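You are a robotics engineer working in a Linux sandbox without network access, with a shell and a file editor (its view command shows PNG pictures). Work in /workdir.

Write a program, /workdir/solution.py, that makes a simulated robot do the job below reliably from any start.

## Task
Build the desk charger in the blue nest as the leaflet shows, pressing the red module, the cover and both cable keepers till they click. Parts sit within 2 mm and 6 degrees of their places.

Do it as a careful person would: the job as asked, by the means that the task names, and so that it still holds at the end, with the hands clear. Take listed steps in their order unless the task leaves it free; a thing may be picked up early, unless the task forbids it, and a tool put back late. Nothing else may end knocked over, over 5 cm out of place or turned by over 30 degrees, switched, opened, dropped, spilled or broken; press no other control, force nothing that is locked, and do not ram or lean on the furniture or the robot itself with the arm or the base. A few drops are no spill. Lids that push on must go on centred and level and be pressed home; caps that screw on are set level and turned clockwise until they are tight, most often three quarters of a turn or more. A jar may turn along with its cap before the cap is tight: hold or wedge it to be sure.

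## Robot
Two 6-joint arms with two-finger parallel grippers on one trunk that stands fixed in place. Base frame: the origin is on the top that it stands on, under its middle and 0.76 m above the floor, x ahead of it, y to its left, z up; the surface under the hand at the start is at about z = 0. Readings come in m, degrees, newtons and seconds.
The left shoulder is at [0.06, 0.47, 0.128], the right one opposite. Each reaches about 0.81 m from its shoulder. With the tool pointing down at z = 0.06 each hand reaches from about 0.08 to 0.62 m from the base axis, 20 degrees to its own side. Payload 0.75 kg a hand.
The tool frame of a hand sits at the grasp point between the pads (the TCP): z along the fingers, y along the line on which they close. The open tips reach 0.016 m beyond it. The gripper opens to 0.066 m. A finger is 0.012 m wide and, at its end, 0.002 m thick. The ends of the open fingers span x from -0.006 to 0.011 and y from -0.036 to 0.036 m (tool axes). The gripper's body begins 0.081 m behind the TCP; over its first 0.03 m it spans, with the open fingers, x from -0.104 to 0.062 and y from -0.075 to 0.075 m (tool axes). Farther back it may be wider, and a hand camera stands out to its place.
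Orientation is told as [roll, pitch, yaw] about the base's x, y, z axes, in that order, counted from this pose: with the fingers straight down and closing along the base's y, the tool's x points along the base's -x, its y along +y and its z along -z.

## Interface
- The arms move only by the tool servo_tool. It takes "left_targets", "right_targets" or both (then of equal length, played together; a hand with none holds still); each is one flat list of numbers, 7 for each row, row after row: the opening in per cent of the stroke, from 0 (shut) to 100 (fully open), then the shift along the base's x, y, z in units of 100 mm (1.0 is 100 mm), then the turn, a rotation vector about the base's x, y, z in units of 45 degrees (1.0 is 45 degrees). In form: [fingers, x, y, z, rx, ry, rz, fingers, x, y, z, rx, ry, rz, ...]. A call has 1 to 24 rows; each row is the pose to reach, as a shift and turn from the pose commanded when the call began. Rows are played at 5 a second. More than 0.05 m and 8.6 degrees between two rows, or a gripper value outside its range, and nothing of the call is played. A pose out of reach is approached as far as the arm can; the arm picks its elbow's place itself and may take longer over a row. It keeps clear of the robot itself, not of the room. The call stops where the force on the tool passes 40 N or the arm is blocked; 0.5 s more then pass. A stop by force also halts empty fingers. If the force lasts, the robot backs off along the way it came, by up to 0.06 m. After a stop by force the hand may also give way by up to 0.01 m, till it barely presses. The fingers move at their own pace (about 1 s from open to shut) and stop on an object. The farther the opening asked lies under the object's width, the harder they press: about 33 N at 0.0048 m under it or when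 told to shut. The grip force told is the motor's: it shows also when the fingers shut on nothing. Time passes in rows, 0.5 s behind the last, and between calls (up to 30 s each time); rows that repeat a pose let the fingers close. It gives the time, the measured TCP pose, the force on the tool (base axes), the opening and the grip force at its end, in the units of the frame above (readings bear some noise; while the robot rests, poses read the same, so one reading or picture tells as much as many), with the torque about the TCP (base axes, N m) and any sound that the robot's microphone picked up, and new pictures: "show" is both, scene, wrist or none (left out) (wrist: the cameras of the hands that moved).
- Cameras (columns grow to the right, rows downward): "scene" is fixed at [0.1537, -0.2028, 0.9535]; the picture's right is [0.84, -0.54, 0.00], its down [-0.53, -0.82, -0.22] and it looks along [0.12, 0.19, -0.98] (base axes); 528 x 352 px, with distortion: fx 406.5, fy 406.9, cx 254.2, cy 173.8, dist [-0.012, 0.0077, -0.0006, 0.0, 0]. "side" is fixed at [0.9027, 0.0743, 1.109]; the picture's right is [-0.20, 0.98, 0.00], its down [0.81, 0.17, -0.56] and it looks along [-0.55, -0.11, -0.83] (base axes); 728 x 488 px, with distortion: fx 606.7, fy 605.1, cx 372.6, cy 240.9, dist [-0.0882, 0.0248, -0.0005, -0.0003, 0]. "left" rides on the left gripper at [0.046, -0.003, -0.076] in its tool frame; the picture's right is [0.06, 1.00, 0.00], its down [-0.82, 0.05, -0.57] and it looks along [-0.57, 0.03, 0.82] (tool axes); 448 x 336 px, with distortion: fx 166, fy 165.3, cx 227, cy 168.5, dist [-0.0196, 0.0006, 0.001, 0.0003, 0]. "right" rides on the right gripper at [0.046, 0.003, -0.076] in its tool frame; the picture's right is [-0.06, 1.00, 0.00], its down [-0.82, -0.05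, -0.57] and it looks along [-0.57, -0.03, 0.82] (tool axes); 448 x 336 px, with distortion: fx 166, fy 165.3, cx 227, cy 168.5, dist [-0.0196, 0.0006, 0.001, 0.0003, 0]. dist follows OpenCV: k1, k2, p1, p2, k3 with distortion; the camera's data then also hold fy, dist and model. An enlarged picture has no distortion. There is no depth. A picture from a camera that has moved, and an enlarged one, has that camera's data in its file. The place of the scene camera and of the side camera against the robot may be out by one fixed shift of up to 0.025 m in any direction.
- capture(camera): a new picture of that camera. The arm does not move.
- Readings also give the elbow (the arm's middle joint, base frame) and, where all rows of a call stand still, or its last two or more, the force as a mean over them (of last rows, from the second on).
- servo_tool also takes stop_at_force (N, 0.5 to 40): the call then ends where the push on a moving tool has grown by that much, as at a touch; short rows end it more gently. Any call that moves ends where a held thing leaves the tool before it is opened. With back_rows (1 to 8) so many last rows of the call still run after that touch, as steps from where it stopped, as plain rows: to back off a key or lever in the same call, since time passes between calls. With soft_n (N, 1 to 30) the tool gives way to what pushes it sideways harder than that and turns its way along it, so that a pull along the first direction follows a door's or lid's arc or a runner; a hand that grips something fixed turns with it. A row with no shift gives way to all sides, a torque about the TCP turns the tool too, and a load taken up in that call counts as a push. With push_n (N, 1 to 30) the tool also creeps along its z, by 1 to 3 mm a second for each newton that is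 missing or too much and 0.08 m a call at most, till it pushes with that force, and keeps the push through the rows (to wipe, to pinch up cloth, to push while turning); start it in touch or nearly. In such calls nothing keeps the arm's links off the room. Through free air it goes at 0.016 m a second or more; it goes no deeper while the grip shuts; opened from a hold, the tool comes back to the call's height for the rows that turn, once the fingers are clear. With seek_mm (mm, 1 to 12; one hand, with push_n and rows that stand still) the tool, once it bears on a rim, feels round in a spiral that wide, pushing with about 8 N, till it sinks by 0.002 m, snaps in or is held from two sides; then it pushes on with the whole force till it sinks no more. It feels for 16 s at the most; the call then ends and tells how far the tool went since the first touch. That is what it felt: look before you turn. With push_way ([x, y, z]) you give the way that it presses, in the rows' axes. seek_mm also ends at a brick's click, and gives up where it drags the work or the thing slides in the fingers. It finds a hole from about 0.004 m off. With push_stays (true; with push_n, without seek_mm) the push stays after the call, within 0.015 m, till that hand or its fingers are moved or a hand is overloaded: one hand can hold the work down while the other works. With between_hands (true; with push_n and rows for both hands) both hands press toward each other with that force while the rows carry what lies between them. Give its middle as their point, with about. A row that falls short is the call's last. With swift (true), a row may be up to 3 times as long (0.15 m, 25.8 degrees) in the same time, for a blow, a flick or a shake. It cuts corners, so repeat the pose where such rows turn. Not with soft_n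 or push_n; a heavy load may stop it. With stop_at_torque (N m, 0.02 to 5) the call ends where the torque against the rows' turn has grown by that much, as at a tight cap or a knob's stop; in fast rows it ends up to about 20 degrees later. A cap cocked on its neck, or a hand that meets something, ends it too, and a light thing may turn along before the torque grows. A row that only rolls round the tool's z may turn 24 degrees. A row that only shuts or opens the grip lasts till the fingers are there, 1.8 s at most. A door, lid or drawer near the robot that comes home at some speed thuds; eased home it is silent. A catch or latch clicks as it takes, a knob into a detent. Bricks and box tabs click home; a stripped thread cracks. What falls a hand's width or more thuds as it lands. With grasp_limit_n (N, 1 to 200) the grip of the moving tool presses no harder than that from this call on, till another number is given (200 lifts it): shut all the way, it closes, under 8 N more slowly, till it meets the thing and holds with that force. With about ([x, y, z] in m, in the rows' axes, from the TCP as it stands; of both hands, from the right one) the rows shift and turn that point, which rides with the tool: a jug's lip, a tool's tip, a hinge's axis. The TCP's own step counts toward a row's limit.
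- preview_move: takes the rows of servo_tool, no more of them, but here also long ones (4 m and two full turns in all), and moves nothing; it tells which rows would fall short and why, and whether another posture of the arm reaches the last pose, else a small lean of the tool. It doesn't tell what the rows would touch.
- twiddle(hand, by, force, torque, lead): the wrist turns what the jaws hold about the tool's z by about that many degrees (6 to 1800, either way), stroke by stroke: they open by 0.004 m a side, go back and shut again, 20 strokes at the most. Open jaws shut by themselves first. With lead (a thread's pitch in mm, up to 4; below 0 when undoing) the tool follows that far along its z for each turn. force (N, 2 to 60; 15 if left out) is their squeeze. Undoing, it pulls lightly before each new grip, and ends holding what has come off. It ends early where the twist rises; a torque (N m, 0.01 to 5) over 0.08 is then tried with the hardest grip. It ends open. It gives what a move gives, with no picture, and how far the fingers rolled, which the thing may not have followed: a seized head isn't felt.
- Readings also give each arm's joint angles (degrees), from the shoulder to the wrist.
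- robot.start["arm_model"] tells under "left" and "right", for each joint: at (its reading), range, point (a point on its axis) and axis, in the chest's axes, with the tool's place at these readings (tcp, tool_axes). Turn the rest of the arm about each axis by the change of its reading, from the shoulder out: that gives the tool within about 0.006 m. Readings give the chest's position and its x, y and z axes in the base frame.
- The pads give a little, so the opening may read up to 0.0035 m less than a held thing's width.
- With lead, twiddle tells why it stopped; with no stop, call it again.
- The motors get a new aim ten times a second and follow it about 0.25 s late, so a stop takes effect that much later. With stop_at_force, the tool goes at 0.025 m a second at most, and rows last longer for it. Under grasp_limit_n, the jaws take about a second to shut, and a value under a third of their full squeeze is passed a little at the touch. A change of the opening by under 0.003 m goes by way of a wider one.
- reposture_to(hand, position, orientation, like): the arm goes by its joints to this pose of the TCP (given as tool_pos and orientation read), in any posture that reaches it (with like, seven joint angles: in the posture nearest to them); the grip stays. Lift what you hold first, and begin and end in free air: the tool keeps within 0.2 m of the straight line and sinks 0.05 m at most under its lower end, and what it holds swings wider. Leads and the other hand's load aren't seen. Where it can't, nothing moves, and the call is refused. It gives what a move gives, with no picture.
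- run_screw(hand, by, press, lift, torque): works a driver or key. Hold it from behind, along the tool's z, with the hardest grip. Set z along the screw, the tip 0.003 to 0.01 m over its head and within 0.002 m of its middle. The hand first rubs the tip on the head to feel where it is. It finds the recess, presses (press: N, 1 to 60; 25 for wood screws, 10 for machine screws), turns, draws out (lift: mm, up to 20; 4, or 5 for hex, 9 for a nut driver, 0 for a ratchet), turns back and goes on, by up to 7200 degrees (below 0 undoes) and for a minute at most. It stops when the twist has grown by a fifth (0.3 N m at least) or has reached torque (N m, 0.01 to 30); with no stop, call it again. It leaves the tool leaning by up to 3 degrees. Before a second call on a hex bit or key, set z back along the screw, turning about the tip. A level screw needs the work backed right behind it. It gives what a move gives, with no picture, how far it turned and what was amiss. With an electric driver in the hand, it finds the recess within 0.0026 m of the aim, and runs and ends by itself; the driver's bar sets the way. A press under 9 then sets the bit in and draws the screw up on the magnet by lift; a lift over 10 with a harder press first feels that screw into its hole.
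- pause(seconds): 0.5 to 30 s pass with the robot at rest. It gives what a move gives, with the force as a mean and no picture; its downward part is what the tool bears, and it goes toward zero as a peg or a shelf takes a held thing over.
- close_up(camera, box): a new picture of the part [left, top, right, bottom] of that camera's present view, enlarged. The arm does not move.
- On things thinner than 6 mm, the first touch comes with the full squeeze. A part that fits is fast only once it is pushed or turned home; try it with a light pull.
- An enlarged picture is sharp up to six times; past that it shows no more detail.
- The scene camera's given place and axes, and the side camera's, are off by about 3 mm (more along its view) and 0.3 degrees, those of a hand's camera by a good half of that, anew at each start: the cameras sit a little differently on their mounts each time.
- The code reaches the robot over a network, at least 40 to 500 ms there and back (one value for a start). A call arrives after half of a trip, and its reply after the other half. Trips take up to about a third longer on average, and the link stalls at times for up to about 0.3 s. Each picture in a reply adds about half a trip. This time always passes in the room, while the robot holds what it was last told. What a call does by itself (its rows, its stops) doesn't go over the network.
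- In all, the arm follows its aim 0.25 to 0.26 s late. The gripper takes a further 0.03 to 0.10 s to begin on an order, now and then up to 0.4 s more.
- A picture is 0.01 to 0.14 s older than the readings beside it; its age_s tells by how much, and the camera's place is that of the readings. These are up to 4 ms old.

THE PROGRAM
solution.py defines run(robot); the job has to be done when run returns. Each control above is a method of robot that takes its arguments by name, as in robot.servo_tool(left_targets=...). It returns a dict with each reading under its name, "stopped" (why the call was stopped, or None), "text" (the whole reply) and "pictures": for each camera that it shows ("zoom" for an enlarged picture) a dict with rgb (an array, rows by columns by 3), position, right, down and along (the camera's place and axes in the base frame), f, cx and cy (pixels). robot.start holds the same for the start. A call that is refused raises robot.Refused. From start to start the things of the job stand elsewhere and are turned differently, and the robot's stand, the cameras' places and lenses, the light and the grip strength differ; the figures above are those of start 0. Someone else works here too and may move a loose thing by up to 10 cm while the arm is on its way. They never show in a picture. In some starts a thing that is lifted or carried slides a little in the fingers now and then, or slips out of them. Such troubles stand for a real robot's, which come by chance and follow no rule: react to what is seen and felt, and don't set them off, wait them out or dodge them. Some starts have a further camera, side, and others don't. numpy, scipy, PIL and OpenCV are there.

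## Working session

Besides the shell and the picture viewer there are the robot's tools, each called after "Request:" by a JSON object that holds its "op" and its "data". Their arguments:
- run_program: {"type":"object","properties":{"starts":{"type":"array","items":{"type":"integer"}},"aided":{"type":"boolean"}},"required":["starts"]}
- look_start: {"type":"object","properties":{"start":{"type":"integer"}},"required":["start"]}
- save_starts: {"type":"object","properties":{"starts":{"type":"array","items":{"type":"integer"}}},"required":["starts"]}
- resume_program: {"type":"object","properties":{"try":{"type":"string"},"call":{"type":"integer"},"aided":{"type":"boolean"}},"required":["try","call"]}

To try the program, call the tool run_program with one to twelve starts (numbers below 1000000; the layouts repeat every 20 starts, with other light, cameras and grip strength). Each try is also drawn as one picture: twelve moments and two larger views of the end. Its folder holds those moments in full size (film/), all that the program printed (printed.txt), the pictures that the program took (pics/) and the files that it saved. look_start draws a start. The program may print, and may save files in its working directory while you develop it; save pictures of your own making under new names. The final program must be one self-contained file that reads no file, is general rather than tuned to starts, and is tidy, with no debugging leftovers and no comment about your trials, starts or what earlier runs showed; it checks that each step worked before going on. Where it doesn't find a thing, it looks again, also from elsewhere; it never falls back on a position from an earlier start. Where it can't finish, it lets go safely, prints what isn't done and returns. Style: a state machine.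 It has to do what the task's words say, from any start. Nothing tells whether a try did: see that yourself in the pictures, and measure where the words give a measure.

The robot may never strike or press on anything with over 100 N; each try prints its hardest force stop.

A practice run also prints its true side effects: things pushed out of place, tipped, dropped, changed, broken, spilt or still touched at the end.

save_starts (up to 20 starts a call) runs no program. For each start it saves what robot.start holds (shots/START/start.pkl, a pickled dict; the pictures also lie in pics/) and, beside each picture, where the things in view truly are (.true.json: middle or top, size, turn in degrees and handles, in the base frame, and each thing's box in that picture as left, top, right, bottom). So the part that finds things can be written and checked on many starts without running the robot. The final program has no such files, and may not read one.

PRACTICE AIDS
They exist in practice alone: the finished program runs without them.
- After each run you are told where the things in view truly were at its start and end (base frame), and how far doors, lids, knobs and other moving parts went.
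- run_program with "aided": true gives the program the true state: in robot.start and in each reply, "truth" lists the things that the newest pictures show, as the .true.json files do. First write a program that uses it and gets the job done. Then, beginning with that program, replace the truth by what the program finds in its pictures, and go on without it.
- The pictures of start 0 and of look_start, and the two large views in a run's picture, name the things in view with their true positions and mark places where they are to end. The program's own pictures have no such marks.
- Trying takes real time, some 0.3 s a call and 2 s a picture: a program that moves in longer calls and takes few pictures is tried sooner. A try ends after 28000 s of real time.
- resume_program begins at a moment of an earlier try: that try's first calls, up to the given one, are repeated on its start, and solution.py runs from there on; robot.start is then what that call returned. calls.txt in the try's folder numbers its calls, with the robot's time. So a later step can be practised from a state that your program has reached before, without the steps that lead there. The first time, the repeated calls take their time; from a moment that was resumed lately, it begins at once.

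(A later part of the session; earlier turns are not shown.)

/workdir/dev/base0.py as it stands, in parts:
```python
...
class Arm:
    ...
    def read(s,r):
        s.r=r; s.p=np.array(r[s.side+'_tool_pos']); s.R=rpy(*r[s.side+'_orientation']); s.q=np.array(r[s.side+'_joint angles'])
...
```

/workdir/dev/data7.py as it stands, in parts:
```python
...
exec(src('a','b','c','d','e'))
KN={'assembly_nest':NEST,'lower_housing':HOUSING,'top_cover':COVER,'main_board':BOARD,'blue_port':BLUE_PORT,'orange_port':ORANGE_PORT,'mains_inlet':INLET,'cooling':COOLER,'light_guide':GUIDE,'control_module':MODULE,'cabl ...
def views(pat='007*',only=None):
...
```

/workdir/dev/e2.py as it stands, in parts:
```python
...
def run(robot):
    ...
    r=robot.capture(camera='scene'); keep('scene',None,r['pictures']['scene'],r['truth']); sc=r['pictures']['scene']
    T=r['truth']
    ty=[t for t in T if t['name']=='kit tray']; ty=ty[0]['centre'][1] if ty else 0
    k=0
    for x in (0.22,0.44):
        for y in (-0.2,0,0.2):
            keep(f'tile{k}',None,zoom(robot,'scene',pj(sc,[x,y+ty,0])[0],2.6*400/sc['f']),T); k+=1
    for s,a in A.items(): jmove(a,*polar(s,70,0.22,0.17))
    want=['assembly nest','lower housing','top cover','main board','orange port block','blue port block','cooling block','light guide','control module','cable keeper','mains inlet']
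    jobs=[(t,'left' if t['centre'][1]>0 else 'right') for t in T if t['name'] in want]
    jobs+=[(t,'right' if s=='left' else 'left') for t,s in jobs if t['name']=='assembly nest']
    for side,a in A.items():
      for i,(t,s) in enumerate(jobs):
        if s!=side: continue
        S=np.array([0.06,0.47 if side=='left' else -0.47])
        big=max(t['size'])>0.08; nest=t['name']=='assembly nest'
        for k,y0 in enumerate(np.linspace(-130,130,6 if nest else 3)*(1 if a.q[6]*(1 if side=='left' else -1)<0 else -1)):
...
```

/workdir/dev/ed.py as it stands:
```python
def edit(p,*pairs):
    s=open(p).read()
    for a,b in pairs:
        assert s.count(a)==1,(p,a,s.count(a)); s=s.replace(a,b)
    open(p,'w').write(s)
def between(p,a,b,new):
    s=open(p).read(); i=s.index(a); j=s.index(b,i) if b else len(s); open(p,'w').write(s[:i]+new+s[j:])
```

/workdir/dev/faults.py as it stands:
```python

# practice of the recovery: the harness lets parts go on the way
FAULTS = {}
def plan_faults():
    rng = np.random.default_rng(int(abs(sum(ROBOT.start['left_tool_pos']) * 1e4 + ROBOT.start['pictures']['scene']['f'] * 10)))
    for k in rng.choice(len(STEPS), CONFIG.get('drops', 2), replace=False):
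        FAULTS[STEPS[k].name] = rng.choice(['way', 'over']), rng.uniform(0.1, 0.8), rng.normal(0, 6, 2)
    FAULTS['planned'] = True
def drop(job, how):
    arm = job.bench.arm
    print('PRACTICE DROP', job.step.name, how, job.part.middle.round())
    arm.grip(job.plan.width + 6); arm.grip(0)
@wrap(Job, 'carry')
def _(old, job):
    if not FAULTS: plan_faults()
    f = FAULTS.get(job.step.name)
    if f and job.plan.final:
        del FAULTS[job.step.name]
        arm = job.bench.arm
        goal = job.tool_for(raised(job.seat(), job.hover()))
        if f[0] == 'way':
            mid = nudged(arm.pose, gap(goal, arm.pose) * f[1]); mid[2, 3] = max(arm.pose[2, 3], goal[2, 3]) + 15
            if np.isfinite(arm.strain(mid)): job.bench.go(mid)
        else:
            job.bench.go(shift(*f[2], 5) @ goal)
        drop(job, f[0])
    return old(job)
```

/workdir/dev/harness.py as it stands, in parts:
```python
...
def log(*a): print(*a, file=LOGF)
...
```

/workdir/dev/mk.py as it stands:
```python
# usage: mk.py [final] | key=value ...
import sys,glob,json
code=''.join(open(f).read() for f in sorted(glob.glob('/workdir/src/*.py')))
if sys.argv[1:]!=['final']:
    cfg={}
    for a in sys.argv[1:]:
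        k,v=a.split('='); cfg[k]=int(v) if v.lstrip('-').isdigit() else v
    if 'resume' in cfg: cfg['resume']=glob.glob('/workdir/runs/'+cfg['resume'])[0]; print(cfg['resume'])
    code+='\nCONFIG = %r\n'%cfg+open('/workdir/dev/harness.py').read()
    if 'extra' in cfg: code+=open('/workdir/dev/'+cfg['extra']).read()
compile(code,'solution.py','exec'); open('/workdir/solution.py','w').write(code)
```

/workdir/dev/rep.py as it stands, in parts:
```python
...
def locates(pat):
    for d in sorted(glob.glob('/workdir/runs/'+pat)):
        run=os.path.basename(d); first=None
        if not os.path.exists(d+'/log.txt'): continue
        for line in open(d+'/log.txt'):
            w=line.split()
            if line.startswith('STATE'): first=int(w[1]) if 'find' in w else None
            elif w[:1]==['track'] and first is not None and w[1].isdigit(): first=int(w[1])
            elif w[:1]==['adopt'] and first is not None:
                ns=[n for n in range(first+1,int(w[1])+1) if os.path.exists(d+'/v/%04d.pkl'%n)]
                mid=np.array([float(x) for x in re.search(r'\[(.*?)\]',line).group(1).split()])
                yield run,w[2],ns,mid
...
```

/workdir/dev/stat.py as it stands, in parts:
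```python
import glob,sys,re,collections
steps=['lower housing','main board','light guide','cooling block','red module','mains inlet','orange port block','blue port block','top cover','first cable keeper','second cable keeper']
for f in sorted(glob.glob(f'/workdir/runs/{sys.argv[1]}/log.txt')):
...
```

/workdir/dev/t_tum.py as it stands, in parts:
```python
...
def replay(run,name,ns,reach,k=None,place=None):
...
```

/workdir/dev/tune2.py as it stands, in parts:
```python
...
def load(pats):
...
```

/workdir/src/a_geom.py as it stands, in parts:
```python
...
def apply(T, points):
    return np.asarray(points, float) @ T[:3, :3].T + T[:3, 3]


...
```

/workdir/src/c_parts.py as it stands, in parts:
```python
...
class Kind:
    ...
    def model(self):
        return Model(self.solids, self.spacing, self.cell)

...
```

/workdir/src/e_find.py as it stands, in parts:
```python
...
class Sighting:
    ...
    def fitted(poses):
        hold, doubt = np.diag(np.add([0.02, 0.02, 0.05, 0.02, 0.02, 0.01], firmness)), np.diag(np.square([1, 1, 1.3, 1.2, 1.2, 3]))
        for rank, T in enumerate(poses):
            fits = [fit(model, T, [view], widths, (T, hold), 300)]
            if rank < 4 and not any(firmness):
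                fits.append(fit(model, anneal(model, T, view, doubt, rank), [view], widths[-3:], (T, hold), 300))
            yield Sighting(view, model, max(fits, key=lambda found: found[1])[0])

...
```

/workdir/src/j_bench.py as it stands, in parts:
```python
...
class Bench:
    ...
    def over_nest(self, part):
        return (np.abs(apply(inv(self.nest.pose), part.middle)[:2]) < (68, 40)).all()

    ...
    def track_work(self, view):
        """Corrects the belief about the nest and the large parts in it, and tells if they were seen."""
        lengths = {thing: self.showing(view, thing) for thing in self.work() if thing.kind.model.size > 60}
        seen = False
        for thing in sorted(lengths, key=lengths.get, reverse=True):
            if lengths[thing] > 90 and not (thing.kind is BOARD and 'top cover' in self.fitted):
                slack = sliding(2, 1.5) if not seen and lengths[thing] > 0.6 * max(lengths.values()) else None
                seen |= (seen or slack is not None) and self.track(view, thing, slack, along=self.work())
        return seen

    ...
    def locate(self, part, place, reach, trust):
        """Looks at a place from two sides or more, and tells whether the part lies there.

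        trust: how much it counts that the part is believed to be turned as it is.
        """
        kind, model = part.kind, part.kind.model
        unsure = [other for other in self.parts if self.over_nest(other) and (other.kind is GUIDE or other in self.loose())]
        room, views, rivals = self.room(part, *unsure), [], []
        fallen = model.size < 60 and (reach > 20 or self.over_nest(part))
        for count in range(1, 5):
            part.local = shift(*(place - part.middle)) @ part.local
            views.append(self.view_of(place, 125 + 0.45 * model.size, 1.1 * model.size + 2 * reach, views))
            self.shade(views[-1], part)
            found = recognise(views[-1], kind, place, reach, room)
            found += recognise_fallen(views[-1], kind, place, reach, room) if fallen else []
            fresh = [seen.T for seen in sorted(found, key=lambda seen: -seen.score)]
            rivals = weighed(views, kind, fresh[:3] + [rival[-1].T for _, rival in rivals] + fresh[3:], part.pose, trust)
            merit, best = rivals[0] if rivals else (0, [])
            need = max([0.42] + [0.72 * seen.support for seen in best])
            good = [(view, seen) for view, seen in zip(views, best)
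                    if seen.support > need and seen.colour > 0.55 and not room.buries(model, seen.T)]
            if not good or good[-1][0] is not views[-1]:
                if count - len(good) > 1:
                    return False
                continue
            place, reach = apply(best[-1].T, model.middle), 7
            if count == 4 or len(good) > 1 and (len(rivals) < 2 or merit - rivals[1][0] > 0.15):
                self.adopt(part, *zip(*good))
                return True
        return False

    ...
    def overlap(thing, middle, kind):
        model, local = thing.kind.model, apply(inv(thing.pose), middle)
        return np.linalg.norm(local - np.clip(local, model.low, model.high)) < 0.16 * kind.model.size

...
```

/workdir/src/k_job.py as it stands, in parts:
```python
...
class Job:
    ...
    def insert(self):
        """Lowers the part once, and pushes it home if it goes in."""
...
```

```bash
cd /workdir; export OMP_NUM_THREADS=1 OPENBLAS_NUM_THREADS=1; cat > dev/t_tum2.py <<'E'
__name__='x'
exec(open('/workdir/dev/t_tum.py').read())
# negative cases: the measuring views after a step; look for the next step's part on the work
nxt={'lower housing':'GUIDE','main board':'GUIDE','light guide':'COOLER','cooling block':'MODULE','red module':'INLET','mains inlet':'ORANGE_PORT','orange port block':'BLUE_PORT','top cover':'KEEPER','first cable keeper':'KEEPER'}
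for d in sorted(glob.glob('/workdir/runs/030_*'))[int(sys.argv[1])::4]:
    run=os.path.basename(d); L=[l for l in open(d+'/log.txt') if l.startswith('STATE')]; seen=set()
    for a,b in zip(L,L[1:]):
        w=a.split(); name=' '.join(w[2:-3])
        if w[-3]=='check' and name in nxt and name not in seen and name!='lower housing':
            seen.add(name)
            ns=[n for n in range(int(w[1])+1,int(b.split()[1])+1) if os.path.exists(d+'/v/%04d.pkl'%n)][:2]
            dd=load(run,ns[0]).d; nest=dd['things'][1][1]
            replay(run,nxt[name],ns,65,'none',apply(nest,(0,0,27)))
E
(python dev/t_tum2.py 0 > /tmp/a.txt &  python dev/t_tum2.py 1 > /tmp/b.txt; wait); cat /tmp/a.txt /tmp/b.txt | cut -c1-150
```

```text
start224:112 GUID [97. 12.  4.] y141 t96  | +0 s0.07 m-0.69 d0.05 g0 | +0 s0.29,0.25 m-1.08 d0.03 g0 4s
start224:145 COOL [171.  -8.  26.] y108 t87  | +0 s0.45 m-0.06 d0.05 g1 | +0 s0.43,0.31 m-0.06 d0.06 g0 10s
start224:205 MODU [212. -72.  16.] y111 t165  | +0 s0.24 m-0.28 d0.07 g0 | +0 s0.14,0.31 m-0.92 d0.06 g0 3s
start224:260 INLE [188.   5.   2.] y-69 t93  | +0 s0.46 m0.11 d0.01 g0 | +0 s0.43,0.63 m-0.06 d0.00 g0 11s
start224:294 ORAN [181. -16.  42.] y-87 t103  | +0 s0.06 m-0.69 d0.10 g0 | +0 s0.06,0.04 m-1.35 d0.13 g0 6s
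start224:359 BLUE [187. -43.  57.] y110 t96  | +0 s0.25 m-0.48 d0.06 g0 | +0 s0.19,0.31 m-0.92 d0.06 g0 11s
start224:430 KEEP [129. -50.  66.] y114 t86  | +0 s0.53 m-0.04 d0.03 g0 | +0 s0.53,0.27 m-0.57 d0.12 g0 7s
start224:462 KEEP [181. -36.  63.] y66 t92  | +6 s0.50 m0.25 d0.03 g1 | +2 s0.50,0.56 m0.60 d0.16 g1 5s
start254:148 GUID [257.   9.   6.] y-158 t94  | +0 s0.55 m-0.42 d0.01 g0 | +0 s0.08,0.54 m-0.96 d0.16 g0 3s
start254:181 COOL [152.  -5.  36.] y-16 t94  | +1 s0.45 m0.09 d0.05 g1 | +0 s0.36,0.39 m-0.09 d0.07 g0 10s
start254:215 MODU [199. -11.  24.] y-135 t89  | +0 s0.31 m-0.31 d0.23 g0 | +0 s0.16,0.17 m-1.08 d0.00 g0 3s
start254:271 INLE [168. -15.  45.] y-126 t82  | +0 s0.55 m0.03 d0.00 g1 | +0 s0.54,0.37 m-0.31 d0.01 g0 10s
start254:310 ORAN [168. -44.  63.] y147 t90  | +0 s0.04 m-0.57 d0.00 g0 | +0 s0.04,0.03 m-1.23 d0.02 g0 6s
start254:381 BLUE [142.  -0.  31.] y-31 t80  | +0 s0.32 m-0.31 d0.11 g0 | +3 s0.01,0.58 m-0.56 d0.01 g1 12s
start254:456 KEEP [ 275. -107.   27.] y117 t83  | +2 s0.36 m0.07 d0.00 g0 | +0 s0.41,0.30 m-0.12 d0.02 g0 7s
start254:490 KEEP [171. -58.  64.] y11 t92  | +6 s0.51 m0.21 d0.00 g1 | +4 s0.50,0.56 m0.48 d0.02 g1 5s
start269:117 GUID [164.  69.  33.] y101 t82  | +0 s0.23 m-0.44 d0.07 g0 | +0 s0.21,0.10 m-1.12 d0.07 g0 3s
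start269:151 COOL [183.   4.  28.] y95 t49  | +2 s0.51 m0.12 d0.01 g1 | +0 s0.53,0.13 m-0.07 d0.08 g1 11s
start269:187 MODU [216.  88.  17.] y13 t164  | +0 s0.20 m-0.25 d0.00 g0 | +0 s0.21,0.97 m-0.52 d0.33 g0 3s
start269:245 INLE [174.  25.  19.] y68 t95  | +0 s0.52 m0.05 d0.01 g0 | +1 s0.52,0.53 m0.14 d0.03 g0 12s
start269:277 ORAN [202.  54.  44.] y-173 t171  | +0 s0.10 m-0.70 d0.01 g0 | +0 s0.02,0.06 m-1.43 d0.02 g0 6s
start269:314 BLUE [165.  -5.  22.] y10 t91  | +0 s0.38 m-0.08 d0.02 g0 | +0 s0.41,0.57 m0.04 d0.02 g0 11s
start269:383 KEEP [156. -41.   4.] y-5 t93  | +0 s0.47 m-0.08 d0.04 g0 | +0 s0.20,0.19 m-0.48 d0.03 g0 7s
start269:414 KEEP [181.  59.  60.] y-173 t93  | +5 s0.68 m0.31 d0.06 g0 | +5 s0.58,0.38 m0.38 d0.15 g0 7s
start231:119 GUID [164.  56.  31.] y-100 t82  | +0 s0.16 m-0.60 d0.14 g0 | +0 s0.16,0.15 m-1.21 d0.22 g0 4s
start231:195 COOL [216.  32.  12.] y36 t73  | +0 s0.66 m0.30 d0.04 g0 | +1 s0.66,0.28 m0.04 d0.07 g0 11s
start231:256 MODU [148.  51.  35.] y-14 t96  | +0 s0.20 m-0.36 d0.16 g0 | +0 s0.13,0.19 m-1.02 d0.01 g0 3s
start231:314 INLE [232.  72.  31.] y-61 t87  | +0 s0.41 m-0.15 d0.00 g0 | +0 s0.46,0.18 m-0.48 d0.04 g0 11s
start231:345 ORAN [193.  71.  57.] y-94 t92  | +0 s0.03 m-0.55 d0.00 g0 | +0 s0.04,0.04 m-1.41 d0.05 g0 6s
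start231:378 BLUE [237.  32.  25.] y-94 t89  | +0 s0.13 m-0.65 d0.00 g0 | +0 s0.14,0.42 m-0.57 d0.16 g0 12s
start231:451 KEEP [175. -24.  20.] y-75 t61  | +2 s0.32 m0.06 d0.05 g0 | +0 s0.31,0.01 m-0.74 d0.16 g0 7s
start231:480 KEEP [186.  64.  54.] y177 t104  | +7 s0.60 m0.30 d0.00 g0 | +0 s0.55,0.44 m0.33 d0.09 g0 7s
start260:143 GUID [ 166. -157.   16.] y85 t82  | +0 s0.11 m-0.64 d0.03 g0 | +0 s0.18,0.18 m-1.14 d0.03 g0 3s
start260:178 COOL [ 228. -110.   25.] y22 t110  | +1 s0.52 m0.10 d0.01 g0 | +0 s0.53,0.16 m-0.09 d0.03 g1 11s
start260:216 MODU [ 158. -114.   10.] y20 t159  | +0 s0.39 m-0.30 d0.06 g0 | +0 s0.39,0.59 m-0.68 d0.08 g0 3s
start260:271 INLE [177. -93.  31.] y-163 t99  | +0 s0.60 m0.06 d0.05 g0 | +0 s0.49,0.38 m-0.10 d0.00 g0 11s
start260:312 ORAN [164. -55.   9.] y-165 t87  | +0 s0.08 m-0.72 d0.03 g0 | +0 s0.09,0.08 m-1.27 d0.00 g0 7s
start260:389 BLUE [ 178. -127.   20.] y8 t74  | +0 s0.38 m-0.39 d0.01 g0 | +0 s0.52,0.29 m-0.18 d0.01 g0 11s
start260:521 KEEP [ 164. -110.   15.] y-161 t80  | +0 s0.41 m-0.19 d0.06 g0 | +0 s0.54,0.48 m-0.25 d0.01 g0 7s
start260:553 KEEP [187. -60.  71.] y102 t44  | +4 s0.63 m0.31 d0.11 g1 | +5 s0.25,0.44 m0.06 d0.03 g1 6s
start273:149 GUID [221. 105.  50.] y162 t77  | +0 s0.37 m-0.37 d0.03 g0 | +0 s0.04,0.34 m-1.17 d0.07 g0 3s
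start273:184 COOL [238.  89.  37.] y179 t80  | +1 s0.41 m0.14 d0.10 g0 | +1 s0.33,0.51 m0.18 d0.08 g1 11s
start273:222 MODU [197. 116.  44.] y-1 t173  | +0 s0.14 m-0.44 d0.01 g0 | +0 s0.58,0.40 m-0.34 d0.22 g0 3s
start273:270 INLE [203. 120.  34.] y178 t108  | +0 s0.59 m0.05 d0.01 g1 | +0 s0.45,0.47 m-0.01 d0.29 g0 10s
start273:301 ORAN [198.  84.  27.] y-5 t93  | +0 s0.09 m-0.67 d0.02 g0 | +0 s0.06,0.07 m-1.41 d0.00 g0 6s
start273:335 BLUE [220.  89.  44.] y88 t179  | +0 s0.17 m-0.39 d0.01 g0 | +0 s0.18,0.53 m-0.84 d0.01 g0 11s
start273:412 KEEP [264. 132.  31.] y-169 t81  | +6 s0.35 m0.17 d0.08 g0 | +0 s0.45,0.36 m-0.08 d0.19 g1 7s
start273:443 KEEP [280.  60.  68.] y73 t114  | +14 s0.81 m0.45 d0.15 g1 | +7 s0.80,0.09 m0.22 d0.02 g1 6s
```

```bash
cd /workdir; export OMP_NUM_THREADS=1 OPENBLAS_NUM_THREADS=1; python - <<'E'
import sys; sys.path.insert(0,'dev')
from ed import *
edit('src/j_bench.py',
('''            fresh = [seen.T for seen in sorted(found, key=lambda seen: -seen.score)]
''','''            fresh = [seen.T for seen in sorted(found, key=lambda seen: -seen.score)
                     if not any(self.overlap(other, apply(seen.T, model.middle), kind) for other in likes)]
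'''),
('''        fallen = model.size < 60 and (reach > 20 or self.over_nest(part))
''','''        likes = [other for other in self.fitted.values() if other.kind is kind]
        fallen = model.size < 60 and (reach > 20 or self.over_nest(part))
'''),
('''            if count == 4 or len(good) > 1 and (len(rivals) < 2 or merit - rivals[1][0] > 0.15):
''','''            clear = len(good) > 1 and (len(rivals) < 2 or merit - rivals[1][0] > 0.15)
            if clear or count == 4 and len(good) >= (2 if fallen else 1):
'''))
E
python dev/mk.py limit=5000 extra=faults.py drops=2; timeout 500 python dev/fake.py 7 2>&1 | tail -3
```

```text
                         ~^^
  File "<string>", line 2403, in insert
Trouble: it has shifted in the fingers
```

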